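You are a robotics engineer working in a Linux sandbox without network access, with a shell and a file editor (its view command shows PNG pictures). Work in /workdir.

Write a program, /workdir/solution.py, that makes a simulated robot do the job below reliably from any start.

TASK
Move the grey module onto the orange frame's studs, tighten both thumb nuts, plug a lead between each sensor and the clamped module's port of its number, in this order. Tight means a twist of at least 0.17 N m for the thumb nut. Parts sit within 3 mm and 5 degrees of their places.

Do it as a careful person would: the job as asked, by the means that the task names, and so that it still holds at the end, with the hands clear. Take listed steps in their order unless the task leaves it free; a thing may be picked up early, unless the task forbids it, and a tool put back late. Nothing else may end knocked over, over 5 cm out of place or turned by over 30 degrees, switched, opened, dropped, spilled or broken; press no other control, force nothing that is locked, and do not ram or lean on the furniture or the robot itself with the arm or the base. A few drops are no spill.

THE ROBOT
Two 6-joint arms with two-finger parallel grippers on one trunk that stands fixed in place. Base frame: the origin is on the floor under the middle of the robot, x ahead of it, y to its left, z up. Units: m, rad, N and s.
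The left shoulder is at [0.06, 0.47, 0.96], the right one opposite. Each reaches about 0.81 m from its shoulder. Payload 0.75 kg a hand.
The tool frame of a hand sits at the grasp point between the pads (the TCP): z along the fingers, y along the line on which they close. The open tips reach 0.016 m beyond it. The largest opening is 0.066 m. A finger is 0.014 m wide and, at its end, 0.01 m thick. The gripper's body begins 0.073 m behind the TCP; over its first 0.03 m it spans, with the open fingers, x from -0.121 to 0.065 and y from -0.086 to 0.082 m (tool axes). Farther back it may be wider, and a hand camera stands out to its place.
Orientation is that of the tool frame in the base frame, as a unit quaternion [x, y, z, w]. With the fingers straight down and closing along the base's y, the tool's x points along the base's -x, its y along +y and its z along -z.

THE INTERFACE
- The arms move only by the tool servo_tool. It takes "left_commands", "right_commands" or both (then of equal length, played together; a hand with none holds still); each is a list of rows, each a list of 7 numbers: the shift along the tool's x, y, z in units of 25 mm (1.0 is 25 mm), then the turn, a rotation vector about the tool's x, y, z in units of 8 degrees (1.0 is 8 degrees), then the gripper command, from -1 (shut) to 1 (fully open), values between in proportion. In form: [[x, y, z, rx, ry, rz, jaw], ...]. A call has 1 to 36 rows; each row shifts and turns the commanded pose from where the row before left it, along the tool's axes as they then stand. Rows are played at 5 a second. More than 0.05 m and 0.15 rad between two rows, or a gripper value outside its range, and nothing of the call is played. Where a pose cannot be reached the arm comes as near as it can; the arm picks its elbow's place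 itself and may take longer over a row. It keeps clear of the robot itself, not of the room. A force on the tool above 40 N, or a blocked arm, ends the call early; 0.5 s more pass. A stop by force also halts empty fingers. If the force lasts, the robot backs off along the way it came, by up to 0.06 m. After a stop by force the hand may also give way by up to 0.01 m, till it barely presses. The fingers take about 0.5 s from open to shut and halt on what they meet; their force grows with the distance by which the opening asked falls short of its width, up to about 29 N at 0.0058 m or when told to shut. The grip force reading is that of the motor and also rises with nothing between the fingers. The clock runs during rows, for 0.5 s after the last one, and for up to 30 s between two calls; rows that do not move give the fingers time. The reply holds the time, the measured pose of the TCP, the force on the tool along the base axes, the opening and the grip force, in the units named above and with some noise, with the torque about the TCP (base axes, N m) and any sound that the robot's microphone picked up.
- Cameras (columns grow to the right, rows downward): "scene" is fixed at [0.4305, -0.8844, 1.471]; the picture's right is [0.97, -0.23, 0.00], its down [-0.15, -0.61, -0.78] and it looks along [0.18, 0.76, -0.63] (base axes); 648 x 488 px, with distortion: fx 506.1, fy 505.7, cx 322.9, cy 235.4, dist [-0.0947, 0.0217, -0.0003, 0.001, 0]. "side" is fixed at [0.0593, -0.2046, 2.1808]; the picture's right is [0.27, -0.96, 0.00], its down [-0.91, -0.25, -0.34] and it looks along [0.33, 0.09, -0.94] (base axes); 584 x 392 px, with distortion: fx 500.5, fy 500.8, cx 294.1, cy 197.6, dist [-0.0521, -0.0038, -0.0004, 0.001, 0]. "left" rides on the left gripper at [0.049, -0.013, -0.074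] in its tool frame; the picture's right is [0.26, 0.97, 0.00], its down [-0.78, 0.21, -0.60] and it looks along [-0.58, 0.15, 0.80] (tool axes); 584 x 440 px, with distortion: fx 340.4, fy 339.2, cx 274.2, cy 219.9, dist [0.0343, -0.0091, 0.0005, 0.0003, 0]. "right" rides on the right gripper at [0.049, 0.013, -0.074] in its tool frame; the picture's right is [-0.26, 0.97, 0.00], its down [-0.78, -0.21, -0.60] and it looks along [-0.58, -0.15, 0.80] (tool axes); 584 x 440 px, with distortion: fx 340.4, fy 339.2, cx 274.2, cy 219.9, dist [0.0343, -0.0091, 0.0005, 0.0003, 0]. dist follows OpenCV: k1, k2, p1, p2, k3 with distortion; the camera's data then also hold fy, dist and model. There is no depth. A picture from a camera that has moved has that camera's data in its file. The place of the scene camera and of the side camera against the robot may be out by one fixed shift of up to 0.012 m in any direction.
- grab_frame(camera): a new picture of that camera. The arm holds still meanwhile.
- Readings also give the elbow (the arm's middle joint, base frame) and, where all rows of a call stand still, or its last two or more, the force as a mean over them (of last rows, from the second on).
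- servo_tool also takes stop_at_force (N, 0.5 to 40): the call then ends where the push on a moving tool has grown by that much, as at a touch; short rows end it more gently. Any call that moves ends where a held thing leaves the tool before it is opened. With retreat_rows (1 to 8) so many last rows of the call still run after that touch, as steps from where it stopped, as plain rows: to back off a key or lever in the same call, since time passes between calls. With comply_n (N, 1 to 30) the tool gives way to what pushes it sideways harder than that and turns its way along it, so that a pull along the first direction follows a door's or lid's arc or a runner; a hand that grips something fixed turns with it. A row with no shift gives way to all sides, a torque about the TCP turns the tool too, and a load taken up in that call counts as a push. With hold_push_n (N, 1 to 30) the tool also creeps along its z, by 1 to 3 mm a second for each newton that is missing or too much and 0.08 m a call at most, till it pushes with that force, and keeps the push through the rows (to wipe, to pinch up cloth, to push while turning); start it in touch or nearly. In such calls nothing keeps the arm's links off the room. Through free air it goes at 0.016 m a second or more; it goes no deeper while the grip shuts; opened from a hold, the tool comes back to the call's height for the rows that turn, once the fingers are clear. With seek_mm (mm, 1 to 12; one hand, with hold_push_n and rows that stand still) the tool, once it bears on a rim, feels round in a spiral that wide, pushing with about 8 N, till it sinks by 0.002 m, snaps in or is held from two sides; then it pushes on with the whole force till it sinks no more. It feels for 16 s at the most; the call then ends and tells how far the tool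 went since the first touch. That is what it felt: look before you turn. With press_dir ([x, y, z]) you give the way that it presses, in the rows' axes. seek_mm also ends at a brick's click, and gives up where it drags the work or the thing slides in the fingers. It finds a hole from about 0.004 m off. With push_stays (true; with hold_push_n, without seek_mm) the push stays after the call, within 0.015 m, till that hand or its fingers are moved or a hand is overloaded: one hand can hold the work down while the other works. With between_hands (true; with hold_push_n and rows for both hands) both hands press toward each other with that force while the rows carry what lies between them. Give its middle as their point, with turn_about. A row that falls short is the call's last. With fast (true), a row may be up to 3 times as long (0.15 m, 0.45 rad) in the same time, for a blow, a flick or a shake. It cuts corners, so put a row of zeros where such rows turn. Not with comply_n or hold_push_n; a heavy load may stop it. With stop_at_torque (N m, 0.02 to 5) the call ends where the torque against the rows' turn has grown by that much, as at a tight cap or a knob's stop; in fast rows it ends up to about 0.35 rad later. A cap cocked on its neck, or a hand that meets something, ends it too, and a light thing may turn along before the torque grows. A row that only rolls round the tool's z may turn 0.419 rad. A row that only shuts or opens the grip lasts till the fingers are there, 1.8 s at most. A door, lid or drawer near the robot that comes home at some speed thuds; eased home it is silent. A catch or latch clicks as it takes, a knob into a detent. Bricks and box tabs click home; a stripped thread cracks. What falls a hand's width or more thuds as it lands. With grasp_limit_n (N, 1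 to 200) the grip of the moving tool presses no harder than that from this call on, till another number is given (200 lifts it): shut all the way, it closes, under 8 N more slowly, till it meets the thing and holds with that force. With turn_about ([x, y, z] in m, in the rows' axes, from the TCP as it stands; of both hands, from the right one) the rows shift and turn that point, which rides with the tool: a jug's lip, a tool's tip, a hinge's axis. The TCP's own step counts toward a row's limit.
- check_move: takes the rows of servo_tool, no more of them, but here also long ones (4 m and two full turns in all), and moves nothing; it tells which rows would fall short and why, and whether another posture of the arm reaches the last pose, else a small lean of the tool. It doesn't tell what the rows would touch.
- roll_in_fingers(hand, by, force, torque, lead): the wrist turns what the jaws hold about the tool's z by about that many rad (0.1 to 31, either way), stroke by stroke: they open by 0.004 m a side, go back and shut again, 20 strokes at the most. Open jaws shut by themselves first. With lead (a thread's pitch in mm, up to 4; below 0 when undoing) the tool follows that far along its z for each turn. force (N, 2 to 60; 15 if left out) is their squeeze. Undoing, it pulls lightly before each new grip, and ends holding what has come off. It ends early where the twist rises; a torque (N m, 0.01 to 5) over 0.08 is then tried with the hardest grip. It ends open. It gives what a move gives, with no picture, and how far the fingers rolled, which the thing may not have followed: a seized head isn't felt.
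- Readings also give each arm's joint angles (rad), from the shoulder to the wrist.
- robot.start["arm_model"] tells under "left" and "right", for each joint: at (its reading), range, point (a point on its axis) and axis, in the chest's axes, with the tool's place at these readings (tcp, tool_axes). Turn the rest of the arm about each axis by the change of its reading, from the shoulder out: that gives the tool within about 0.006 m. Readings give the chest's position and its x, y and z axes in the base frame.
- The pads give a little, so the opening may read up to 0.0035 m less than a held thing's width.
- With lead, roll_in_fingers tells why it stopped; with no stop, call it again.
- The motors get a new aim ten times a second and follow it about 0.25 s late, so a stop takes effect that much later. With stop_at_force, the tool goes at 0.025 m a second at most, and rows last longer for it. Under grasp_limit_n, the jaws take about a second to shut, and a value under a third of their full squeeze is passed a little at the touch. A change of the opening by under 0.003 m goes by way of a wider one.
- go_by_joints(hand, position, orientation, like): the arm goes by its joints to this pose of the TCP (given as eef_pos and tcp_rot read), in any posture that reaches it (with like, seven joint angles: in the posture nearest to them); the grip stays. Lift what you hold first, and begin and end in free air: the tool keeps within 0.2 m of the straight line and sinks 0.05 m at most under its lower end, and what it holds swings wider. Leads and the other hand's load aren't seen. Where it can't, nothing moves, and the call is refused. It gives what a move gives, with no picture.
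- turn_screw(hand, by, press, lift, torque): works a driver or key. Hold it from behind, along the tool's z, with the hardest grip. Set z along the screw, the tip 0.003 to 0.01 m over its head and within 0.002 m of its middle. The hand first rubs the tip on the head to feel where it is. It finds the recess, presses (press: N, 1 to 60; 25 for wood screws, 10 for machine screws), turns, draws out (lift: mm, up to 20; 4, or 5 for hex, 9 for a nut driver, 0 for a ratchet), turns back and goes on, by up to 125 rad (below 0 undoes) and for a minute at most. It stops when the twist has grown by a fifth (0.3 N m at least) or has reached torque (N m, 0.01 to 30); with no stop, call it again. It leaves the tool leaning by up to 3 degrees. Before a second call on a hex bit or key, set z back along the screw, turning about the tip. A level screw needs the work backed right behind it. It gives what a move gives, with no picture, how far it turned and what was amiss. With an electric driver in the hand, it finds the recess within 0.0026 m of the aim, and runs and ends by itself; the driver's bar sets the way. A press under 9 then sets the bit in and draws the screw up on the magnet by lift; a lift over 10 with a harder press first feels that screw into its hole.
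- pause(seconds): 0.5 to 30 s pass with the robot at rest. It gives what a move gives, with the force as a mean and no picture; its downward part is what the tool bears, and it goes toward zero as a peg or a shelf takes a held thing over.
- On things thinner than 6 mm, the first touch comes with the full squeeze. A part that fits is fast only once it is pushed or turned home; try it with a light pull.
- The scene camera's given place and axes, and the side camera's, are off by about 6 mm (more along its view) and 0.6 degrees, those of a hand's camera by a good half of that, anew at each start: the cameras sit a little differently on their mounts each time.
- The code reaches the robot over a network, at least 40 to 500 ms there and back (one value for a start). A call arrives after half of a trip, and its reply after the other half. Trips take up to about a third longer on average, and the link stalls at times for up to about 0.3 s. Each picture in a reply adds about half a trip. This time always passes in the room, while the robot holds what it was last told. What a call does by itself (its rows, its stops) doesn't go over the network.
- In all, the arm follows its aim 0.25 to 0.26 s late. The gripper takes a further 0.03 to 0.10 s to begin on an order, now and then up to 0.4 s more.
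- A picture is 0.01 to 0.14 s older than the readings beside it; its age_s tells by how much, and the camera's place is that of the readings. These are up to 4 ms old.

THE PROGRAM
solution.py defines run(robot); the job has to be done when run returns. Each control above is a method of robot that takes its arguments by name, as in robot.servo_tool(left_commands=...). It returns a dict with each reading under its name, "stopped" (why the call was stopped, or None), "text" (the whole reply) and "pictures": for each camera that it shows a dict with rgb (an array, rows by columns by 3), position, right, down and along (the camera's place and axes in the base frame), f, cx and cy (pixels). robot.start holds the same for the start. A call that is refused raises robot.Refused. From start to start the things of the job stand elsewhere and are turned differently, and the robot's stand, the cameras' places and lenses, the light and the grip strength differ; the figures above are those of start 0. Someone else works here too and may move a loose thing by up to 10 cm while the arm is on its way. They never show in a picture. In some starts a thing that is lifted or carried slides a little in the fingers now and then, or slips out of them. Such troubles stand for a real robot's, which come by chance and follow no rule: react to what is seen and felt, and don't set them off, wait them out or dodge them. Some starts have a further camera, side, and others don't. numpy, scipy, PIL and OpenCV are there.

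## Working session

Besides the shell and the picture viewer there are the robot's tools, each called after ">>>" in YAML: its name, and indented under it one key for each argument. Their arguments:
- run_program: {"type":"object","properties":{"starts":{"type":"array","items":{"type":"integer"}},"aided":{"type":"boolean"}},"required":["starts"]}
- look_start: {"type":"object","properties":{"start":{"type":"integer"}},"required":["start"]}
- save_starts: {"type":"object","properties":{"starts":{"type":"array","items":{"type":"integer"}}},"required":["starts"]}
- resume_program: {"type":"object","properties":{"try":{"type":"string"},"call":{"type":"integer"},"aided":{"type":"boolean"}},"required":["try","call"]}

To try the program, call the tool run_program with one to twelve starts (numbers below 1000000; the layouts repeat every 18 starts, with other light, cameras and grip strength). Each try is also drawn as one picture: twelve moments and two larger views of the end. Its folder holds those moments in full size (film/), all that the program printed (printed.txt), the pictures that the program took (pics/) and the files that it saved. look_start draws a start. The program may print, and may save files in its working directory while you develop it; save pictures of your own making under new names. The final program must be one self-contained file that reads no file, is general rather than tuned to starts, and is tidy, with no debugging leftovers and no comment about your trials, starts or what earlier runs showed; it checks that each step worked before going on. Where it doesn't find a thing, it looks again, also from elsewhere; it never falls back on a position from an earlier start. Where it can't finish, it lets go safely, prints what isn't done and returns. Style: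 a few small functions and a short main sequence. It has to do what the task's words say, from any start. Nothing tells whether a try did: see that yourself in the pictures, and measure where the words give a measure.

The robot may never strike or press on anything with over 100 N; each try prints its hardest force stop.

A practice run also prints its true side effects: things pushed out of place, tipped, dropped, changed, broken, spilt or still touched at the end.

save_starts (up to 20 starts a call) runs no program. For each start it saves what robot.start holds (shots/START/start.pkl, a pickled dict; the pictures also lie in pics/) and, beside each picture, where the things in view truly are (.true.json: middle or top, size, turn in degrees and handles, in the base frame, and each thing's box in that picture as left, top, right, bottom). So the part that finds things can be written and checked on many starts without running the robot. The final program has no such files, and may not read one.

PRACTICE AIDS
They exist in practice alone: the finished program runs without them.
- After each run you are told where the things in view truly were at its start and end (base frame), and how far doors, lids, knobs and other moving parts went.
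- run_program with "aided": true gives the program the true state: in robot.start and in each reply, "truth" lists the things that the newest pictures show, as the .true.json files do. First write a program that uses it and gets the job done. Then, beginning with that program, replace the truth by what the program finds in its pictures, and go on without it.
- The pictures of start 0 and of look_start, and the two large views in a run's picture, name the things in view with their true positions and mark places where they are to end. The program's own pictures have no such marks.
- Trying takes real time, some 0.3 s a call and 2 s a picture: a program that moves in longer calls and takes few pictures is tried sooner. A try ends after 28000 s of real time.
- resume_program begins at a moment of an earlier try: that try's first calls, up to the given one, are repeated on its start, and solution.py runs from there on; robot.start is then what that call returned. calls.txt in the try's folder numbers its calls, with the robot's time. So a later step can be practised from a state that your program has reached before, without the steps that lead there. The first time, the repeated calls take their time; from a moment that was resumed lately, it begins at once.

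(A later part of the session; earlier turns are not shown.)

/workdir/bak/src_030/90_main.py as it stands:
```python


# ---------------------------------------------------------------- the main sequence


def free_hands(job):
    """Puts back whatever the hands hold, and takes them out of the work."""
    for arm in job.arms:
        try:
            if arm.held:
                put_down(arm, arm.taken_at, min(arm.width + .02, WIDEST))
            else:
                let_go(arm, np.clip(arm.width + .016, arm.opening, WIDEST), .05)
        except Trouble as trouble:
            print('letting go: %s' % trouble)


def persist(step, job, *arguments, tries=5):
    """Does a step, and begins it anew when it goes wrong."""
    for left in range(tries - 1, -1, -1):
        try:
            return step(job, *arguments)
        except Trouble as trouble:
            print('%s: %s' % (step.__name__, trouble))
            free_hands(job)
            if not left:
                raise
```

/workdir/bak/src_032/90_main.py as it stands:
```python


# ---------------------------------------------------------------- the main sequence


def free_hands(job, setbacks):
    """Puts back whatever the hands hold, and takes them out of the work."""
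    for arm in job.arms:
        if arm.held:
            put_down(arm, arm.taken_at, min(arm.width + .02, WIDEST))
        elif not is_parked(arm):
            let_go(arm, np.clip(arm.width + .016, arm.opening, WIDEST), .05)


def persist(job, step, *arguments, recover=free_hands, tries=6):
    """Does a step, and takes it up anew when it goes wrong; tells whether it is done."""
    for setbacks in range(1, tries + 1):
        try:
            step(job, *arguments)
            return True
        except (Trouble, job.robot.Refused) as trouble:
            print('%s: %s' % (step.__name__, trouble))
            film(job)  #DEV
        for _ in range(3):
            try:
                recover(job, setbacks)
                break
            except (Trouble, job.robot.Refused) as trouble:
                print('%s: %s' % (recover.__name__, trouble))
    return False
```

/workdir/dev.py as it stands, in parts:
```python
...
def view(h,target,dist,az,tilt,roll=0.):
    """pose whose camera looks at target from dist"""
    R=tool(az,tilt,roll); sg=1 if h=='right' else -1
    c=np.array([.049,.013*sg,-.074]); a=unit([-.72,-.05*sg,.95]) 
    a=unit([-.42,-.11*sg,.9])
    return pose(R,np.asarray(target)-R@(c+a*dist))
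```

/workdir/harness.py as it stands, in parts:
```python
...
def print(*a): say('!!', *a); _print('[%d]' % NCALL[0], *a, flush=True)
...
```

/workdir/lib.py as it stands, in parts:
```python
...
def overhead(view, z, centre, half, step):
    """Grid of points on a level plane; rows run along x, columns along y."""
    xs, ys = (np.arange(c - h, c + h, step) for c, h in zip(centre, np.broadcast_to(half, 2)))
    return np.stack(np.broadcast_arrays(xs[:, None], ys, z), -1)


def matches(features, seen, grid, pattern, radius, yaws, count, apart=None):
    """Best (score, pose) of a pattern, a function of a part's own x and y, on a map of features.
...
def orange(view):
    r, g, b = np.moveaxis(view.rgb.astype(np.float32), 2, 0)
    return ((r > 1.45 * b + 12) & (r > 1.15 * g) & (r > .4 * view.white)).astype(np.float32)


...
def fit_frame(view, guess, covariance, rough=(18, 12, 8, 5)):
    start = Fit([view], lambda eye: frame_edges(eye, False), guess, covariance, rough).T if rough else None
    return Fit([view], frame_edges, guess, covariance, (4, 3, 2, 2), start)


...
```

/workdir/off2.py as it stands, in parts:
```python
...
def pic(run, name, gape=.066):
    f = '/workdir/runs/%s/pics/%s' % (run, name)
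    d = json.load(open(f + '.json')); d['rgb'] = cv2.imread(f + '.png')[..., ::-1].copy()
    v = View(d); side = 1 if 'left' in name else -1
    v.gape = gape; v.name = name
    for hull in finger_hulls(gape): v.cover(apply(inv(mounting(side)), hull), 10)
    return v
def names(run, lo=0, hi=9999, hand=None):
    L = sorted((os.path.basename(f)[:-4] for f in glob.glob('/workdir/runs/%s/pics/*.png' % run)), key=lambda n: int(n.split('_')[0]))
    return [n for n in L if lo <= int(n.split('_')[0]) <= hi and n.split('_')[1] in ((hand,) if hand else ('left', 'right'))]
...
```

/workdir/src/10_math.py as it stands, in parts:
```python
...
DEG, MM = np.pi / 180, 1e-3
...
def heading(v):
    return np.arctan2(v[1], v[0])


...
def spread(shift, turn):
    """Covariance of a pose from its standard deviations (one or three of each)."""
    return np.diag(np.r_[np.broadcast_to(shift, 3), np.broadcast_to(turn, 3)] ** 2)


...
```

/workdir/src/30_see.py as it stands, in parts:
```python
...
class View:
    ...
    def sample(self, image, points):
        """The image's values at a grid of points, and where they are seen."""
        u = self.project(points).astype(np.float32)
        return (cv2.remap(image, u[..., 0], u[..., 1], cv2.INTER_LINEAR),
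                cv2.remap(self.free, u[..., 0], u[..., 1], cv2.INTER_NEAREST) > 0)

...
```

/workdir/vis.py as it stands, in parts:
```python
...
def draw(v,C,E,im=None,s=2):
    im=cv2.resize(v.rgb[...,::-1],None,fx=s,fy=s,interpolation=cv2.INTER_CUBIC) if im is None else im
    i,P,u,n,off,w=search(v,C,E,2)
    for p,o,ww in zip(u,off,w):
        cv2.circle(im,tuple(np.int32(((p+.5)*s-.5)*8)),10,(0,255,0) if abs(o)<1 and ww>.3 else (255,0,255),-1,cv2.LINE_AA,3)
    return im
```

View /workdir/v/a.png

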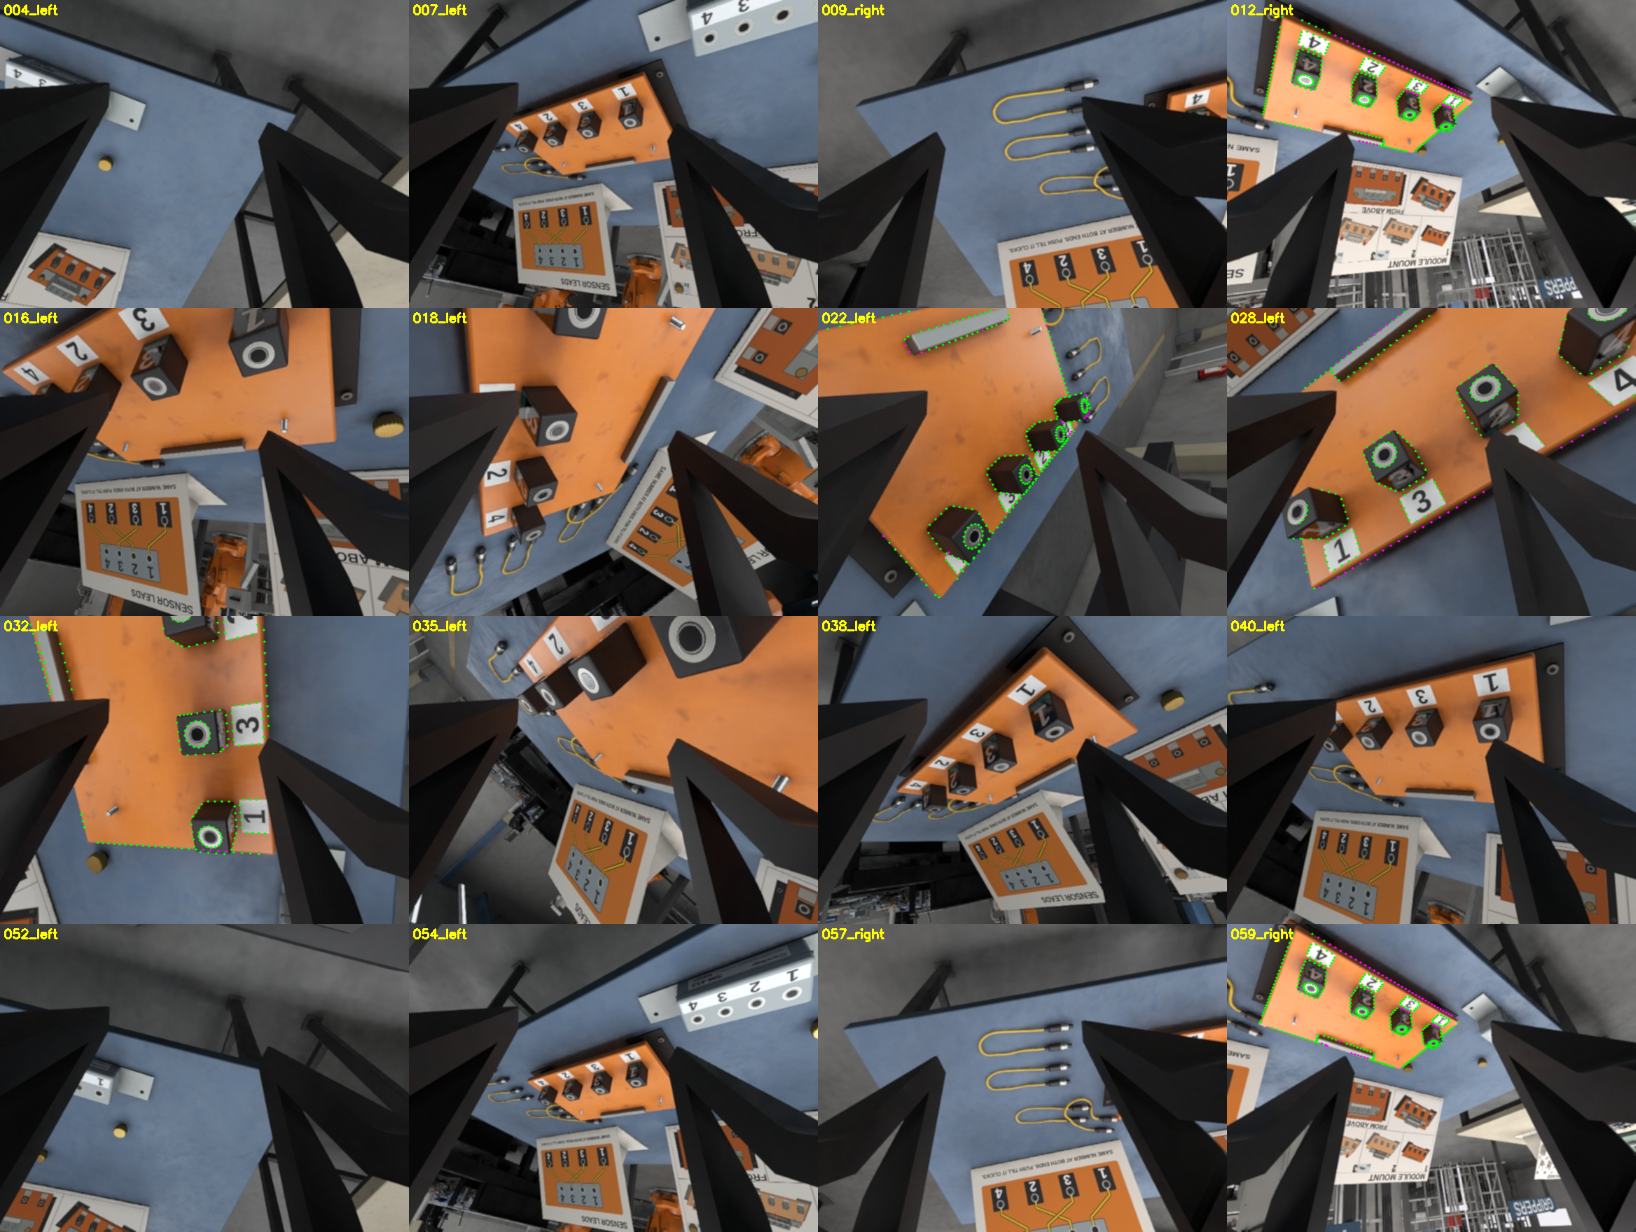

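```bash
cd /workdir && ls && wc -l src/*.py && cat src/90_main.py && diff -r bak/src_034 src
```

```text
__pycache__
ba.py
bak
build.py
dev.py
e1.py
e10.py
e11.py
e12.py
e13.py
e14.py
e15.py
e16.py
e17.py
e2.py
e3.py
e4.py
e5.py
e6.py
e7.py
e8.py
e9.py
ed.py
geo_fing.py
geo_frame.py
geo_mod.py
harness.py
kin.py
lg.sh
lib.py
mock.py
off.py
off2.py
p1.py
p2.py
p3.py
p4.py
pics
runs
shots
show.py
solution.py
src
start0
t1.py
t10.py
t11.py
t12.py
t13.py
t14.py
t15.py
t16.py
t17.py
t18.py
t19.py
t2.py
t20.py
t21.py
t22.py
t23.py
t24.py
t25.py
t26.py
t27.py
t28.py
t29.py
t3.py
t30.py
t31.py
t32.py
t33.py
t34.py
t35.py
t36.py
t37.py
t38.py
t39.py
t4.py
t40.py
t41.py
t42.py
t43.py
t44.py
t45.py
t46.py
t47.py
t48.py
t49.py
t5.py
t50.py
t51.py
t52.py
t53.py
t54.py
t6.py
t7.py
t8.py
t9.py
tools.py
v
vis.py
x1.py
x2.py
x3.py
x4.py
   107 src/10_math.py
   269 src/20_arm.py
   167 src/30_see.py
   154 src/40_parts.py
   167 src/50_sight.py
   201 src/55_find.py
    80 src/60_job.py
    75 src/61_fit_in.py
   163 src/62_module.py
   288 src/64_nuts.py
   224 src/66_leads.py
   241 src/67_pass.py
   243 src/68_plug.py
    84 src/90_main.py
  2463 total


# ---------------------------------------------------------------- the main sequence

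PATIENCE = 3800  # seconds after which a step that goes wrong is not taken up again


def free_hands(job, setbacks):
    """Puts back whatever the hands hold, and takes them out of the work."""
    for arm in job.arms:
        if arm.held:
            put_down(arm, arm.taken_at, min(arm.width + .02, WIDEST))
        elif not is_parked(arm):
            let_go(arm, np.clip(arm.width + .016, arm.opening, WIDEST), .05)


def leave(job):
    """Lets go of everything and takes both arms out of the work."""
    free_hands(job, 0)
    for arm in job.arms:
        park(arm)


def persist(job, step, *arguments, recover=free_hands, tries=8):
    """Does a step, and takes it up anew when it goes wrong; tells whether it is done."""
    for setbacks in range(1, tries + 1):
        try:
            step(job, *arguments)
            return True
        except (Trouble, job.robot.Refused) as trouble:
            print('At %.0f s, in %s: %s.' % (job.left.time, step.__name__, trouble))
            job.setbacks += 1
            film(job)  #DEV
        for _ in range(3):
            try:
                recover(job, setbacks)
                break
            except (Trouble, job.robot.Refused) as trouble:
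                print('At %.0f s, in %s: %s.' % (job.left.time, recover.__name__, trouble))
        if job.left.time > PATIENCE:
            break
    return False


def fit_leads(job):
    """Plugs in the four leads, checks them and does over what has come out; gives the numbers that are not done."""
    pairs = list(zip(job.sensors, apply(job.room.frame @ SEAT, SOCKETS)))
    for _ in range(2):
        fitted = all(persist(job, fit_lead, *pair, recover=regroup) for pair in pairs)
        if fitted:
            tag('firm')  #DEV
            for sensor in sorted(job.sensors, key=lambda sensor: sensor[1]):
                persist(job, firm_up, sensor, recover=regroup, tries=2)
            tag('final')  #DEV
            persist(job, inspect_plugs, [socket for pair in pairs for socket in pair], recover=regroup, tries=2)
        missing = [k + 1 for k, pair in enumerate(pairs) if not all(is_plugged(job, socket) for socket in pair)]
        if not (fitted and missing):
            break
    return missing


def do_job(job):
    """Goes through the steps in their order; gives what is not done, or None."""
    tag('survey')  #DEV
    if not persist(job, survey, tries=3):
        return 'nothing is done, as the frame could not be measured'
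    tag('module')  #DEV
    if not persist(job, mount_module):
        return 'the module is not on the studs, the nuts are not tight and no lead is plugged in'
    job.shift = apply(job.room.frame @ SEAT, .023 * Z); say('shift', job.shift * 1000, tr(job, 'module'))  #DEV
    for arm in job.arms:
        tag('nut ' + arm.hand)  #DEV
        if not persist(job, fit_nut, arm):
            return 'the %s nut is not tight, and the steps after it are not done' % arm.hand
    if missing := fit_leads(job):
        return 'no lead joins sensor and port number ' + ', '.join(map(str, missing))
    return None


def run(robot):
    job = Job(robot)
    undone = do_job(job)
    persist(job, leave)
    print('Not finished: %s.' % undone if undone else 'The module is clamped and all four leads are plugged in.')
diff -r bak/src_034/10_math.py src/10_math.py
1a2
> import contextlib
diff -r bak/src_034/40_parts.py src/40_parts.py
102a103,111
>     @contextlib.contextmanager
>     def without(self, name):
>         """Leaves a box out while a way to take hold of that thing is planned."""
>         box = self.boxes.pop(name)
>         try:
>             yield
>         finally:
>             self.boxes[name] = box
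> 
diff -r bak/src_034/55_find.py src/55_find.py
46a47,52
> def brassy(view):
>     """Mask of what is yellower than the grey fingers look in the same picture."""
>     red, _, blue = np.median(view.rgb[view.free == 0], 0)
>     return yellow(view, np.clip(1.02 - blue / max(red, 1), .15, .35), .12)
> 
> 
72c78
<     """Masks of the brass in a view, and of the region round a point in which the lack of it tells something.
---
>     """Masks of the brass in a view, of its vivid part, and of the region round a point where the lack of it tells something.
76c82
<     brass, dark = yellow(view, .15, .12) > 0, (g < .6 * view.white) & (b < 1.08 * g)
---
>     brass, dark = brassy(view) > 0, (g < .6 * view.white) & (b < 1.08 * g)
79c85
<     return brass, near & (view.free > 0) & (brass | ((orange(view) == 0) & ~dark))
---
>     return brass, yellow(view, .42, .12) > 0, near & (view.free > 0) & (brass | ((orange(view) == 0) & ~dark))
82,83c88,89
< def nut_merit(view, nut, brass, near):
<     """How well a nut explains the brass in a region: it covers it, its edges show, and its face is plain."""
---
> def nut_merit(view, nut, brass, vivid, near):
>     """How well a nut explains the brass in a region: it covers it, some is vivid, its edges show, and its face is plain."""
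85a92
>     pale = max(.2 - (covered & vivid[near]).sum() / max(covered.sum(), 1), 0)
90c97
<     return overlap + .5 * shown.sum() / max(len(shown), 30) - 2 * rough - .5
---
>     return overlap + .5 * shown.sum() / max(len(shown), 30) - 2 * rough - 3 * pale - .5
97c104
<     brass, near = brass_near(view, point)
---
>     masks = brass_near(view, point)
105c112
<             found.append((nut_merit(view, T, brass, near) + .08 * (tilt == 0), T))
---
>             found.append((nut_merit(view, T, *masks) + .08 * (tilt == 0), T))
113c120
<     found = matches(*view.sample(2 * yellow(view, .15, .12) - 1, grid), grid, nut_pattern, .024, np.zeros(1), 4, .02)
---
>     found = matches(*view.sample(2 * brassy(view) - 1, grid), grid, nut_pattern, .024, np.zeros(1), 4, .02)
diff -r bak/src_034/68_plug.py src/68_plug.py
33a34,42
> def push_home(arm, point):
>     """Pushes firmly on the plug that a hand holds in a socket, and lets go while it still bears on it."""
>     for depth, force in ((.002, 9), (.002, 12), (0, 3)):
>         arm.press(shifted(arm.pose, -depth * Z), point, -force * Z)
>         say('home', force, apply(arm.pose, point) * 1000, arm.force, plug_truth(pose(p=apply(arm.pose, point))))  #DEV
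>     arm.grip(PLUG_OPENING)
>     withdraw(arm)
> 
> 
60c69
<             withdraw(arm)
---
>             push_home(arm, inv(arm.hold)[:3, 3])
63,69c72,79
< def unplug(job, socket):
<     """Draws a plug out of its socket again with the right hand."""
<     arm, box = job.right, job.room.boxes.pop(('plug', *socket))
<     try:
<         T = cheapest(*ways_in(job, plug_grip(0), socket))[-1]
<     finally:
<         job.room.boxes[('plug', *socket)] = box
---
> def way_round(T):
>     """The course on which the fingers go round a standing plug."""
>     return [shifted(T, .06 * Z - .09 * T[:3, 2]), shifted(T, -.04 * T[:3, 2]), T]
> 
> 
> def grip_plugged(arm, course, socket):
>     """Takes a hand along a course and shuts it on the plug in a socket; gives the grip."""
>     park(arm.other)
71,74c81,84
<     arm.move(shifted(T, .06 * Z - .09 * T[:3, 2]))
<     arm.slide(shifted(T, -.04 * T[:3, 2]))
<     arm.slide(T)
<     arm.settle(T)
---
>     arm.move(course[0])
>     for T in course[1:]:
>         arm.slide(T)
>     arm.settle(course[-1])
77,78c87,106
<         raise Trouble('the right hand missed the plug')
<     T, grip = arm.pose, shifted(arm.pose, TIP * Z - socket)
---
>         raise Trouble('the %s hand missed the plug' % arm.hand)
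>     return shifted(arm.pose, TIP * Z - socket)
> 
> 
> def firm_up(job, sensor):
>     """Pushes the plug in a sensor home once more, from the front: a tug at its cable can draw it out a little unheard."""
>     arm, azimuths = job.left if sensor[1] > .05 else job.right, np.arange(-40, 41, 5) * DEG
>     courses = [way_round(shifted(plug_grip(a), sensor - TIP * Z)) for a in azimuths]
>     with job.room.without(('plug', *sensor)):
>         course = cheapest(courses, course_costs(arm, courses, PLUG_OPENING, .02, True) + 2 * np.abs(azimuths))
>     push_home(arm, inv(grip_plugged(arm, course, sensor))[:3, 3])
> 
> 
> def unplug(job, socket):
>     """Draws a plug out of its socket again with the right hand."""
>     arm = job.right
>     with job.room.without(('plug', *socket)):
>         course = way_round(cheapest(*ways_in(job, plug_grip(0), socket))[-1])
>     grip = grip_plugged(arm, course, socket)
>     T = arm.pose
diff -r bak/src_034/90_main.py src/90_main.py
50a51,53
>             tag('firm')  #DEV
>             for sensor in sorted(job.sensors, key=lambda sensor: sensor[1]):
>                 persist(job, firm_up, sensor, recover=regroup, tries=2)
```

```bash
cd /workdir && cat src/50_sight.py && cat off2.py && nproc
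```

```text
# ---------------------------------------------------------------- looking, and measuring the arms against the frame


def mounting(side):
    """Pose of a hand's camera in its tool, as built."""
    R = np.array([[.2555 * side, .9668, 0], [-.776, .205 * side, -.5965], [-.5767, .1524 * side, .8026]]).T
    return pose(Rotation.from_matrix(R).as_matrix(), (.0485, -.013 * side, -.074))


def look(arm):
    """A new picture from an arm's camera, placed by the true pose of the hand."""
    reply = arm.robot.grab_frame(camera=arm.hand)
    arm.room.hear(reply)
    view = View(reply['pictures'][arm.hand])
    view.arm, view.reading, view.rounding, view.gape = arm, arm.reading, arm.rounding, arm.width
    view.T = arm.pose @ arm.lens
    for hull in finger_hulls(arm.width):
        view.cover(apply(inv(arm.lens), hull))
    return view


def measure_lens(arm, views):
    """Finds how the camera sits on the hand from where it sees the fingers."""
    steps, built = [], mounting(arm.side)
    for view in views:
        bare = View.__new__(View)
        bare.__dict__.update(view.__dict__, T=np.eye(4), free=np.ones_like(view.free))
        fit = Fit([bare], lambda eye: finger_edges(view.gape), inv(built), spread(.004, .005), (25, 16, 10, 6, 4, 3, 2, 2))
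        steps.append((fit.support, gap(inv(fit.T), built)))
    best = max(support for support, _ in steps)
    return nudged(built, np.median([step for support, step in steps if support > .9 * best], 0))


def best_pose(arm, poses, costs):
    """Index of the pose that is reached best, or None; clear of things, joints off their limits, little travel."""
    qs = arm.joints_for(poses)
    cost = costs + 4 * np.maximum(.3 - arm.slack(qs), 0) + .05 * np.abs(qs - arm.joints).sum(1)
    for k in np.argsort(cost):
        if arm.slack(qs[k]) > 0 and (arm.leeway(qs[k]) > (.035, .015)).all():
            return k
    return None


def eyeing(arm, R, target, distance):
    """The tool's pose with axes R from which its camera sees a target just beyond the fingertips."""
    return pose(R, target - R @ (mounting(arm.side)[:3, 3] + unit([-.36, .1 * arm.side, .93]) * distance))


def face(arm, target, distance, turn=0., tilt=25 * DEG, roll=0.):
    """Points a hand's camera at a target, as near to the given way (turn: off the line from the shoulder) as it can."""
    changes = np.array(list(itertools.product((0, -20, 20, -40, 40), (0, 12, -12, 25, 40), (0, -40, 40, 90, -90), (0, 20, 40))))
    poses = []
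    for more_turn, more_tilt, more_roll, farther in changes:
        R = leaning(heading(target - arm.shoulder) + turn + more_turn * DEG, tilt + more_tilt * DEG, roll + more_roll * DEG)
        poses.append(eyeing(arm, R, target, distance * (1 + farther / 100)))
    k = best_pose(arm, poses, np.abs(changes) @ [.01, .015, .005, .02])
    if k is None:
        raise Trouble('the %s camera cannot be brought to bear' % arm.hand)
    arm.move(poses[k])
    return look(arm)


def overhead(view, z, centre, half, step):
    """Grid of points on a level plane; rows run along x, columns along y."""
    xs, ys = (np.arange(c - h, c + h, step) for c, h in zip(centre, np.broadcast_to(half, 2)))
    return np.stack(np.broadcast_arrays(xs[:, None], ys, z), -1)


def matches(features, seen, grid, pattern, radius, yaws, count, apart=None):
    """Best (score, pose) of a pattern, a function of a part's own x and y, on a map of features.

    Where the map has several layers, the one that fits worst counts."""
    step = grid[1, 0, 0] - grid[0, 0, 0]
    x, y = np.mgrid[-int(radius / step):int(radius / step) + 1, -int(radius / step):int(radius / step) + 1] * step
    maps = np.atleast_3d(features * (seen if features.ndim == 2 else seen[..., None])).astype(np.float32)
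    scores = []
    for yaw in yaws:
        kernel = np.atleast_3d(pattern(x * np.cos(yaw) + y * np.sin(yaw), y * np.cos(yaw) - x * np.sin(yaw)))
        kernel = (kernel / np.abs(kernel).sum((0, 1))).astype(np.float32)
        scores.append(np.min([cv2.filter2D(maps[..., k], -1, kernel[..., k], borderType=cv2.BORDER_CONSTANT)
                              for k in range(maps.shape[2])], 0))
    scores, found, near = np.array(scores), [], max(2, int((apart or radius / 3) / step))
    for _ in range(count):
        a, i, j = np.unravel_index(scores.argmax(), scores.shape)
        found.append((scores[a, i, j], flat(*grid[i, j], yaws[a])))
        scores[np.abs(wrap(yaws - yaws[a])) < 1, max(i - near, 0):i + near + 1, max(j - near, 0):j + near + 1] = -9
    return found


def inside(x, y, hx, hy):
    return (np.abs(x) < hx) & (np.abs(y) < hy)


def orange(view):
    r, g, b = np.moveaxis(view.rgb.astype(np.float32), 2, 0)
    return ((r > 1.45 * b + 12) & (r > 1.15 * g) & (r > .4 * view.white)).astype(np.float32)


def frame_pattern(x, y):
    plate = 2. * inside(x, y, *PLATE) - inside(x, y, *(PLATE + .04))
    return plate - 3. * sum(inside(x + .066, y - sensor[1], .03, .016) for sensor in SENSORS)


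def fit_frame(view, guess, covariance, rough=(18, 12, 8, 5)):
    start = Fit([view], lambda eye: frame_edges(eye, False), guess, covariance, rough).T if rough else None
    return Fit([view], frame_edges, guess, covariance, (4, 3, 2, 2), start)


def anchored(view):
    """Corrects the pose of a view's camera by what it shows of the frame."""
    frame = view.arm.room.frame
    fit = fit_frame(view, frame, carried(spread(1.2 * MM, .3 * DEG), view.T, frame[:3, 3]), (5,))
    say('anchor', mmdeg(gap(fit.T, frame)), int(fit.support))  #DEV
    if fit.support > 50:
        view.T = frame @ inv(fit.T) @ view.T
    return view


def find_frame(view, centre=(.5, 0, .78), half=.4):
    """The frame's fit in a view whose camera may be some degrees out."""
    grid = overhead(view, centre[2], centre[:2], half, .005)
    colour, seen = view.sample(2 * orange(view) - 1, grid)
    found = matches(colour, seen, grid, frame_pattern, .24, np.arange(0, 360, 6) * DEG, 4)
    fit = max((fit_frame(view, T, spread(.03, .07)) for _, T in found), key=lambda f: f.support)
    return fit if fit.support > 110 and fit.share > .6 else None


class Calibration:
    """Joint offsets and camera mounts of both arms, and the frame's pose, from all sightings of the frame."""

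    PRIOR = np.r_[np.tile(np.r_[[1.2 * DEG] * 3, [2.5 * DEG] * 3, [.6 * MM] * 3, [.15 * DEG] * 3], 2), 1, 1, 1, 1]

    def __init__(self, arms, room):
        self.arms, self.room, self.sightings, self.state = arms, room, [], np.zeros(28)
        self.lenses = [arm.lens for arm in arms]

    def predict(self, state, k, reading, rounding):
        own = state[12 * k:12 * k + 12]
        hand = shifted(self.arms[k].tool_at(reading + own[:6]), rounding)
        return hand @ nudged(self.lenses[k], own[6:]), flat(*state[24:])

    def add(self, view, fit):
        if not self.sightings:
            self.state[24:] = *fit.T[:3, 3], heading(fit.T[:3, 0])
        noise = inv(fit.information + 1e3 * np.eye(6)) + carried(spread(.35 * MM, .07 * DEG), view.T, fit.T[:3, 3])
        self.sightings = self.sightings[-39:] + [(self.arms.index(view.arm), view.reading, view.rounding,
                                                  inv(view.T) @ fit.T, np.linalg.cholesky(inv(noise)).T)]

    def solve(self):
        for _ in range(3):
            H, b = np.diag(self.PRIOR ** -2.), -np.r_[self.state[:24], np.zeros(4)] / self.PRIOR ** 2
            for k, reading, rounding, C, weight in self.sightings:
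                def miss(state):
                    camera, frame = self.predict(state, k, reading, rounding)
                    return weight @ gap(camera @ C, frame)
                r, J = miss(self.state), np.zeros((6, 28))
                for i in [*range(12 * k, 12 * k + 12), *range(24, 28)]:
                    J[:, i] = (miss(self.state + 1e-5 * np.eye(28)[i]) - r) / 1e-5
                trust = 1 / (1 + r @ r / 20) if len(self.sightings) > 6 else 1
                H, b = H + trust * J.T @ J, b - trust * J.T @ r
            self.state += np.linalg.solve(H, b)
        for k, arm in enumerate(self.arms):
            arm.offsets = self.state[12 * k:12 * k + 6].copy()
            arm.lens = nudged(self.lenses[k], self.state[12 * k + 6:12 * k + 12])
        self.room.set_frame(flat(*self.state[24:]))
from off import *
import json
def pic(run, name, gape=.066):
    f = '/workdir/runs/%s/pics/%s' % (run, name)
    d = json.load(open(f + '.json')); d['rgb'] = cv2.imread(f + '.png')[..., ::-1].copy()
    v = View(d); side = 1 if 'left' in name else -1
    v.gape = gape; v.name = name
    for hull in finger_hulls(gape): v.cover(apply(inv(mounting(side)), hull), 10)
    return v
def names(run, lo=0, hi=9999, hand=None):
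    L = sorted((os.path.basename(f)[:-4] for f in glob.glob('/workdir/runs/%s/pics/*.png' % run)), key=lambda n: int(n.split('_')[0]))
    return [n for n in L if lo <= int(n.split('_')[0]) <= hi and n.split('_')[1] in ((hand,) if hand else ('left', 'right'))]
def aim(v, z=.74):
    d = v.T[:3, :3] @ np.r_[(np.array([292, 220]) - v.centre) / v.focal, 1]
    return v.T[:3, 3] + d * (z - v.T[2, 3]) / d[2]
2
```

```bash
cd /workdir && cat src/60_job.py && sed -n 1,167p src/30_see.py && cat off.py && ls runs | tail -15
```

```text
# ---------------------------------------------------------------- the job


class Job:
    """The two arms and all that they have learnt."""

    def __init__(self, robot):
        self.robot, self.room = robot, Room(robot.start['chest position'])
        self.left, self.right = self.arms = [Arm(robot, hand, self.room) for hand in SIDE]
        self.left.other, self.right.other = self.right, self.left
        for arm in self.arms:
            arm.lens = mounting(arm.side)
        self.calibration, self.sensors, self.module, self.setbacks = None, None, None, 0
        self.nuts, self.turned, self.plugs, self.tried = [], dict.fromkeys(SIDE, 0), [], []
        self.bias = np.zeros(3)  # how far from their measured places the sockets have been felt


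def parking(arm):
    return pose(leaning(0, 0), arm.shoulder + [.24, -.06 * arm.side, .08])


def is_parked(arm):
    return np.abs(arm.joints_for(parking(arm)) - arm.joints).max() < .1


def park(arm):
    if not is_parked(arm):
        arm.move(parking(arm))


def first_sight(job):
    """Finds the frame from high up and measures the cameras' mounts on the way."""
    for arm in job.arms:
        park(arm)
    for target, roll in itertools.product(((.48, 0, .78), (.45, .15, .78), (.45, -.15, .78)), (0, 2.4)):
        views = []
        for arm in job.arms:
            views.append([look(arm), face(arm, np.array(target), .4, roll=roll)])
            park(arm)
            arm.lens = measure_lens(arm, views[-1])
        for arm, (_, view) in zip(job.arms, views):
            view.T = shifted(arm.tool_at(view.reading), view.rounding) @ arm.lens
        found = [(view, fit) for _, view in views if (fit := find_frame(view))]
        if found:
            return found
    raise Trouble('the orange frame is nowhere to be seen')


def survey(job):
    """Learns where the frame and its sensors are, and how far each joint's reading is off, by looking from many sides."""
    found = first_sight(job)
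    job.calibration = calibration = Calibration(job.arms, job.room)
    for view, fit in found:
        calibration.add(view, fit)
    calibration.solve()
    job.room.depth = job.room.frame[0, 3] + PLATE[0] + .02
    digits = np.zeros((4, 4))
    for arm in job.arms:
        good = 0
        for turn, tilt, roll, distance in ((0, 20, 0, .26), (30, 15, 80, .24), (-30, 55, 140, .24), (35, 60, -140, .22),
                                           (0, 30, -70, .2), (-25, 45, 0, .2), (20, 35, 40, .3), (-20, 25, -30, .3)):
            view = face(arm, job.room.frame[:3, 3], distance, turn * DEG, tilt * DEG, roll * DEG)
            fit = find_frame(view, job.room.frame[:3, 3], .3)
            if fit:
                calibration.add(view, fit)
                calibration.solve()
                digits = np.maximum(digits, digit_scores(view, fit.T))
                good += 1
            if good == 6:
                break
        if good < 4:
            raise Trouble('the %s camera does not make out the frame' % arm.hand)
        park(arm)
    order = list(max(itertools.permutations(range(4)), key=lambda order: digits[order, range(4)].sum()))
    say('labels', order, digits[order, range(4)])  #DEV
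    if np.sort(digits[order, range(4)])[1] < .75:
        raise Trouble('the numbers of the sensors cannot be read')
    job.sensors = apply(job.room.frame, SENSORS[order])


# ---------------------------------------------------------------- pictures, and fitting a part's edges to them

LIGHT, WARM, ANY = range(3)


class View:
    """A picture, the pose of its camera (T) and the mask of pixels that the fingers leave free."""

    def __init__(self, picture):
        self.rgb = picture['rgb']
        self.height, self.width = self.rgb.shape[:2]
        self.focal = np.array([picture['f'], picture.get('fy', picture['f'])])
        self.centre = np.array([picture['cx'], picture['cy']])
        self.dist = np.array(picture.get('dist', np.zeros(5)), float)
        R = np.array([picture['right'], picture['down'], picture['along']]).T
        self.T = pose(Rotation.from_matrix(R).as_matrix(), picture['position'])
        self.free = np.ones((self.height, self.width), np.uint8)
        colour = self.rgb.astype(np.float32)
        grey = colour.mean(2)
        self.white = max(np.percentile(grey, 90), 40)
        self.channels = np.dstack([grey, .7 * (colour[..., 0] - colour[..., 2])]) / self.white

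    def pixels(self, P):
        """Pixels of points given in the camera's axes."""
        x, y = np.moveaxis(np.clip(P[..., :2] / np.maximum(P[..., 2:], 1e-3), -2, 2), -1, 0)
        r = np.minimum(x * x + y * y, 1.5)
        k1, k2, p1, p2 = self.dist[:4]
        d = 1 + k1 * r + k2 * r * r
        return np.stack([x * d + 2 * p1 * x * y + p2 * (r + 2 * x * x),
                         y * d + p1 * (r + 2 * y * y) + 2 * p2 * x * y], -1) * self.focal + self.centre

    def project(self, points):
        return self.pixels(apply(inv(self.T), points))

    def sample(self, image, points):
        """The image's values at a grid of points, and where they are seen."""
        u = self.project(points).astype(np.float32)
        return (cv2.remap(image, u[..., 0], u[..., 1], cv2.INTER_LINEAR),
                cv2.remap(self.free, u[..., 0], u[..., 1], cv2.INTER_NEAREST) > 0)

    def cover(self, points, margin=4):
        """Masks the hull of these points (camera axes)."""
        hull = cv2.convexHull(np.int32(np.clip(self.pixels(points), -2000, 2000)))
        cv2.fillConvexPoly(self.free, hull, 0)
        cv2.polylines(self.free, [hull], True, 0, 2 * margin)


def edge_points(points, along, outward, channel, sign):
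    """Rows of point, tangent, outward way, channel, and sign of inside less outside (0: either)."""
    n = len(points)
    return np.c_[points, np.broadcast_to(along, (n, 3)), np.broadcast_to(outward, (n, 3)),
                 np.full(n, channel), np.full(n, sign)]


def segment(a, b, outward, channel, sign, n):
    a, b = np.asarray(a, float), np.asarray(b, float)
    return edge_points(a + np.outer((np.arange(n) + .5) / n * .9 + .05, b - a), unit(b - a), outward, channel, sign)


def circle(centre, radius, channel, sign, n=16):
    outward = about(2, np.arange(n) * 2 * np.pi / n)[..., 0]
    return edge_points(centre + radius * outward, np.cross(Z, outward), outward, channel, sign)


def arc(z, radius, eye, near, channel, sign, n=16, centre=(0, 0)):
    """The near or the far half of a circle round the z axis."""
    E = circle(np.array([*centre, z]), radius, channel, sign, n)
    facing = ((eye - E[:, :3]) * E[:, 6:9]).sum(1) / norm(eye - E[:, :3], axis=1)
    return E[facing > .1 if near else facing < -.1]


def rectangle(centre, hx, hy, channel, sign, nx=4, ny=4):
    c = np.asarray(centre, float)
    return np.vstack([segment(c + s * a - b, c + s * a + b, s * unit(a), channel, sign, n)
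                      for a, b, n in ((hx * X, hy * Y, ny), (hy * Y, hx * X, nx)) for s in (1, -1)])


def outline(low, high, eye, channel, sign, counts, bevel=0., foot=True):
    """The silhouette of a box with rounded edges."""
    box, E = np.array([low, high], float), [np.zeros((0, 11))]
    for a, sb, sc in itertools.product(range(3), (-1, 1), (-1, 1)):
        b, c = (a + 1) % 3, (a + 2) % 3
        p, corner, outward = box[0].copy(), np.zeros(3), np.zeros(3)
        p[b], p[c], corner[b], corner[c] = box[int(sb > 0), b], box[int(sc > 0), c], sb, sc
        facing = (eye - p) * corner
        if facing[b] * facing[c] < 0 and (foot or a == 2 or p[2] > low[2]):
            outward[b], outward[c] = sb * abs(facing[c]), sc * abs(facing[b])
            p += (unit(outward) - corner) * bevel
            E.append(segment(p, p + np.eye(3)[a] * (box[1, a] - box[0, a]), unit(outward), channel, sign, counts[a]))
    return np.vstack(E)


def flanks(r0, r1, z0, z1, eye, channel, sign, n=4, centre=(0, 0)):
    """The two sides of a cylinder or cone along z."""
    c = np.array([*centre, 0.])
    half = np.arccos(min(1, r0 / max(norm((eye - c)[:2]), 1e-6)))
    return np.vstack([segment(c + o * r0 + z0 * Z, c + o * r1 + z1 * Z, o, channel, sign, n)
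                      for o in about(2, heading(eye - c) + np.array([half, -half]))[..., 0]])


def unhidden(E, eye, boxes, inset=1.5 * MM):
    """The edge points that no box hides from the eye."""
    length = norm(eye - E[:, :3], axis=1)
    way = (eye - E[:, :3]) / length[:, None] + 1e-9
    seen = np.ones(len(E), bool)
    for low, high in boxes:
        a, b = (np.add(low, inset) - E[:, :3]) / way, (np.subtract(high, inset) - E[:, :3]) / way
        enter, leave = np.minimum(a, b).max(1), np.maximum(a, b).min(1)
        seen &= ~((enter < leave) & (leave > 0) & (enter < length))
    return E[seen]


def match_edges(view, C, E, reach):
    """For the model points in view (C: model to camera): point, normal, pixels to the nearest edge, its weight."""
    P = apply(C, E[:, :3])
    u = view.pixels(P)
    seen = (P[:, 2] > .02) & (u > 3).all(1) & (u < [view.width - 4, view.height - 4]).all(1)
    seen[seen] = view.free[u[seen, 1].astype(int), u[seen, 0].astype(int)] > 0
    E, P, u = E[seen], P[seen], u[seen]
    if not len(E):
        return P, u, np.zeros(0), np.zeros(0)
    along, outward = (view.pixels(P + E[:, k:k + 3] @ C[:3, :3].T * MM) - u for k in (3, 6))
    along /= norm(along, axis=1, keepdims=True) + 1e-9
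    normal = np.c_[-along[:, 1], along[:, 0]]
    normal *= np.sign((outward * normal).sum(1) + 1e-12)[:, None]
    steps = np.arange(-np.ceil(reach) - 2, np.ceil(reach) + 3)
    lines = [(u[:, None] + steps[:, None] * normal[:, None] + s * along[:, None]).astype(np.float32)
             for s in (0, -1.2, 1.2)]
    profile = np.mean([cv2.remap(view.channels, g[..., 0], g[..., 1], cv2.INTER_LINEAR,
                                 borderMode=cv2.BORDER_REPLICATE) for g in lines], 0)
    free = cv2.remap(view.free, lines[0][..., 0], lines[0][..., 1], cv2.INTER_NEAREST)[:, 1:-1] > 0
    fall, channel, sign = profile[:, :-2] - profile[:, 2:], E[:, 9:10], E[:, 10:]
    single = np.where(channel == LIGHT, fall[..., 0], fall[..., 1])
    g = np.where(channel == ANY, norm(fall, axis=2), np.where(sign == 0, np.abs(single), single * sign)) * free
    peaks = (g[:, 1:-1] >= g[:, :-2]) & (g[:, 1:-1] > g[:, 2:])
    score = np.sqrt(np.maximum(g[:, 1:-1], 0)) * peaks * np.exp(-.5 * (steps[2:-2] / (.8 * reach)) ** 2)
    k, each = score.argmax(1) + 1, np.arange(len(E))
    a, b, c = g[each, k - 1], g[each, k], g[each, k + 1]
    offset = steps[k + 1] + np.clip(.5 * (a - c) / np.minimum(a - 2 * b + c, -1e-6), -.6, .6)
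    return P, normal, offset, np.clip((b - .025) / .08, 0, 1) * (score.max(1) > 0)


class Fit:
    """Pose T of a model fitted to some views, given a guess with its covariance and the search widths in pixels."""

    def __init__(self, views, model, guess, covariance, reaches=(12, 8, 5, 3, 2, 2), start=None):
        self.T, prior = guess if start is None else start, inv(covariance)
        for reach in reaches:
            J, offset, weight = (np.concatenate(part) for part in zip(*(self.measure(v, model, reach) for v in views)))
            step, scale = np.zeros(6), max(reach / 3, .6)
            for _ in range(4):
                w = weight / (1 + ((offset - J @ step) / scale) ** 2) ** 2 / (2 * scale) ** 2
                self.information = (J.T * w) @ J
                step = np.linalg.solve(self.information + prior, (J.T * w) @ offset - prior @ gap(self.T, guess))
            self.T = nudged(self.T, step)
        self.support = (weight * (np.abs(offset - J @ step) < reach / 2)).sum()
        self.share = self.support / max(len(offset), 1)

    def measure(self, view, model, reach):
        C = inv(view.T) @ self.T
        P, normal, offset, weight = match_edges(view, C, model(inv(C)[:3, 3]), reach)
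        g = normal * view.focal
        g = np.c_[g, -(g * P[:, :2]).sum(1) / P[:, 2]] / P[:, 2:]
        R = view.T[:3, :3]
        return np.c_[g @ R.T, np.cross(P - C[:3, 3], g) @ R.T], offset, weight
import pickle, os, glob
os.system('python3 /workdir/build.py --lib') if False else None
exec(''.join(open(f).read() for f in sorted(glob.glob('/workdir/src/*.py'))))
from tools import sheet, lab
np.set_printoptions(precision=2, suppress=True, linewidth=170)
def mmdeg(g): return np.round(g * np.r_[[1000] * 3, [57.3] * 3], 1)
def say(*a): print(*a)
def tag(t): pass
def views(run, tag=None):
    V = []
    for e in pickle.load(open('/workdir/runs/%s/log.pkl' % run, 'rb')):
        if tag and not e['tag'].startswith(tag): continue
        T = e['T']
        v = View(dict(rgb=cv2.imdecode(e['jpg'], 1), f=e['focal'][0], fy=e['focal'][1], cx=e['centre'][0], cy=e['centre'][1], dist=e['dist'], right=T[:3, 0], down=T[:3, 1], along=T[:3, 2], position=T[:3, 3]))
        v.e = e; v.gape = e['gape']
        for hull in finger_hulls(e['gape']): v.cover(apply(inv(e['lens']), hull))
        V.append(v)
    return V
def draw(v, fits=(), s=1, text='', mask=False, gamma=1):
    im = v.rgb[..., ::-1].copy()
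    if gamma != 1: im = (255 * (im / 255.) ** gamma).astype(np.uint8)
    if mask: im[v.free == 0] = im[v.free == 0] // 2 + np.uint8([0, 0, 70])
    im = cv2.resize(im, None, fx=s, fy=s, interpolation=cv2.INTER_CUBIC)
    for model, T in fits:
        C = inv(v.T) @ T; P, n, o, w = match_edges(v, C, model(inv(C)[:3, 3]), 2)
        for p, oo, ww in zip(v.pixels(P), o, w):
            cv2.circle(im, tuple(np.int32(((p + .5) * s - .5) * 8)), 9, (0, 255, 0) if abs(oo) < 1 and ww > .3 else (255, 0, 255), -1, cv2.LINE_AA, 3)
    cv2.putText(im, str(text), (5, 20), 0, .6, (0, 255, 255), 2)
    return im
def crop(v, im, point, half, s=1):
    u = v.project(np.array(point)) * s; return cv2.getRectSubPix(im, (int(2 * half * s),) * 2, (float(u[0]), float(u[1])))
033_start6
033_start7
033_start8
034_start19
034_start21
034_start22
034_start23
034_start24
034_start25
034_start27
034_start29
034_start30
034_start33
034_start34
034_start35
```

```bash
cd /workdir && cat runs/034_start30/printed.txt | head -30; ls runs/034_start30; cat > t55.py <<'E'
from off2 import *
import time
def tries(view, centre, half, zs=(0,), cov=(.03,.07), rough=(18,12,8,5), n=4):
    out=[]
    for dz in zs:
        grid = overhead(view, centre[2]+dz, centre[:2], half, .005)
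        colour, seen = view.sample(2 * orange(view) - 1, grid)
        for s,T in matches(colour, seen, grid, frame_pattern, .24, np.arange(0, 360, 6) * DEG, n):
            f = fit_frame(view, T, spread(*cov), rough); out.append((f.support,f.share,s,dz,f.T,T))
    return max(out,key=lambda o:o[0])
ims=[]
for n in names('034_start30',0,60):
    v=pic('034_start30',n)
    r=[]
    for kw in (dict(), dict(rough=(30,24,18,12,8,5)), dict(zs=(0,.03,-.03)), dict(cov=(.05,.12),rough=(30,24,18,12,8,5))):
        o=tries(v,(.5,0,.78),.4,**kw); r.append('%3d %.2f'%(o[0],o[1]))
        if not kw: o0=o
    print(n,' | '.join(r), np.round(o0[4][:3,3],3), np.round(heading(o0[4][:3,0])/DEG), np.round(np.arccos(o0[4][2,2])/DEG,1), np.round(o0[2],2), np.round(v.T[:3,3],2))
    if n.split('_')[0] in ('007','016','018','035','038','040'): ims.append(draw(v,[(frame_edges,o0[4])],1,n))
cv2.imwrite('v/s30fit.png',np.vstack([np.hstack(ims[:3]),np.hstack(ims[3:6])]))
E
time python3 t55.py
```

```text
At 104 s, in survey: the left camera does not make out the frame.
At 2105 s, in fit_lead: the right hand missed the plug.
At 2210 s, in fit_lead: the left hand missed the cable.
At 2429 s, in fit_lead: the right camera does not make out the plug in its hand.
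At 2543 s, in fit_lead: the left camera does not see the plug hang still.
At 2588 s, in fit_lead: the left camera does not see the plug hang still.
At 2633 s, in fit_lead: the left camera does not see the plug hang still.
A plug is missing from the socket at [ 0.49  -0.007  0.819]
The module is clamped and all four leads are plugged in.
calls.txt
film
film.png
pics
printed.txt
solution.py
000_left  56 0.32 |  56 0.32 |  88 0.35 |  70 0.35 [ 0.58 -0.02  0.77] 89.0 1.9 0.39 [0.24 0.03 1.13]
000_right  46 0.24 |  47 0.14 |  54 0.30 |  48 0.15 [ 0.5  -0.1   0.78] -90.0 0.4 0.37 [ 0.26 -0.17  1.15]
004_left  17 0.07 |  16 0.10 |  17 0.07 |  16 0.10 [0.67 0.22 0.78] -101.0 0.7 0.2 [0.25 0.4  1.11]
007_left  76 0.22 | 122 0.34 | 278 0.82 | 278 0.82 [ 0.59 -0.1   0.79] -9.0 1.6 0.49 [0.26 0.19 1.05]
009_right  37 0.10 |  41 0.11 |  86 0.31 |  46 0.13 [ 0.85 -0.41  0.78] 19.0 1.2 0.18 [ 0.25 -0.4   1.12]
012_right 299 0.86 | 299 0.86 | 300 0.86 | 299 0.86 [ 0.56 -0.05  0.78] 0.0 0.7 0.7 [ 0.26 -0.19  1.05]
016_left  46 0.19 |  54 0.21 |  68 0.31 |  53 0.21 [ 0.56 -0.08  0.79] -6.0 2.3 0.46 [0.39 0.09 0.94]
018_left  85 0.32 | 207 0.81 |  85 0.32 | 208 0.82 [ 0.54 -0.09  0.79] -11.0 1.5 0.52 [0.41 0.08 0.93]
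022_left 276 0.92 | 276 0.92 | 276 0.92 | 277 0.93 [ 0.55 -0.05  0.76] -1.0 6.1 0.4 [0.59 0.12 0.95]
028_left 201 0.82 | 129 0.52 | 201 0.82 |  91 0.36 [ 0.53 -0.08  0.79] -7.0 3.1 0.39 [ 0.38 -0.07  0.95]
032_left 186 0.97 | 186 0.97 | 186 0.97 | 186 0.97 [ 0.55 -0.07  0.79] -3.0 5.8 0.4 [ 0.43 -0.04  0.97]
035_left  87 0.39 | 175 0.78 |  87 0.39 | 175 0.78 [ 0.55 -0.06  0.77] -1.0 3.7 0.35 [0.46 0.12 0.89]
038_left  60 0.17 |  61 0.18 | 294 0.88 |  62 0.18 [ 0.57 -0.17  0.78] -1.0 2.7 0.43 [0.31 0.14 0.94]
040_left 171 0.59 | 245 0.85 | 244 0.84 | 245 0.85 [ 0.55 -0.07  0.79] -3.0 2.7 0.5 [0.35 0.12 0.99]
052_left  21 0.08 |  22 0.09 |  21 0.08 |  27 0.11 [0.63 0.17 0.79] -116.0 0.8 0.21 [0.18 0.41 1.09]
054_left  99 0.28 | 104 0.30 | 277 0.78 | 279 0.78 [ 0.59 -0.13  0.78] -14.0 1.8 0.47 [0.21 0.24 1.05]
057_right  59 0.16 |  36 0.10 |  64 0.18 |  37 0.10 [ 0.83 -0.33  0.79] 11.0 4.4 0.24 [ 0.22 -0.41  1.15]
059_right 311 0.85 | 311 0.85 | 312 0.85 | 311 0.85 [ 0.56 -0.05  0.78] 0.0 0.6 0.73 [ 0.26 -0.22  1.09]
real	1m16.982s
user	1m16.797s
sys	0m0.081s
```

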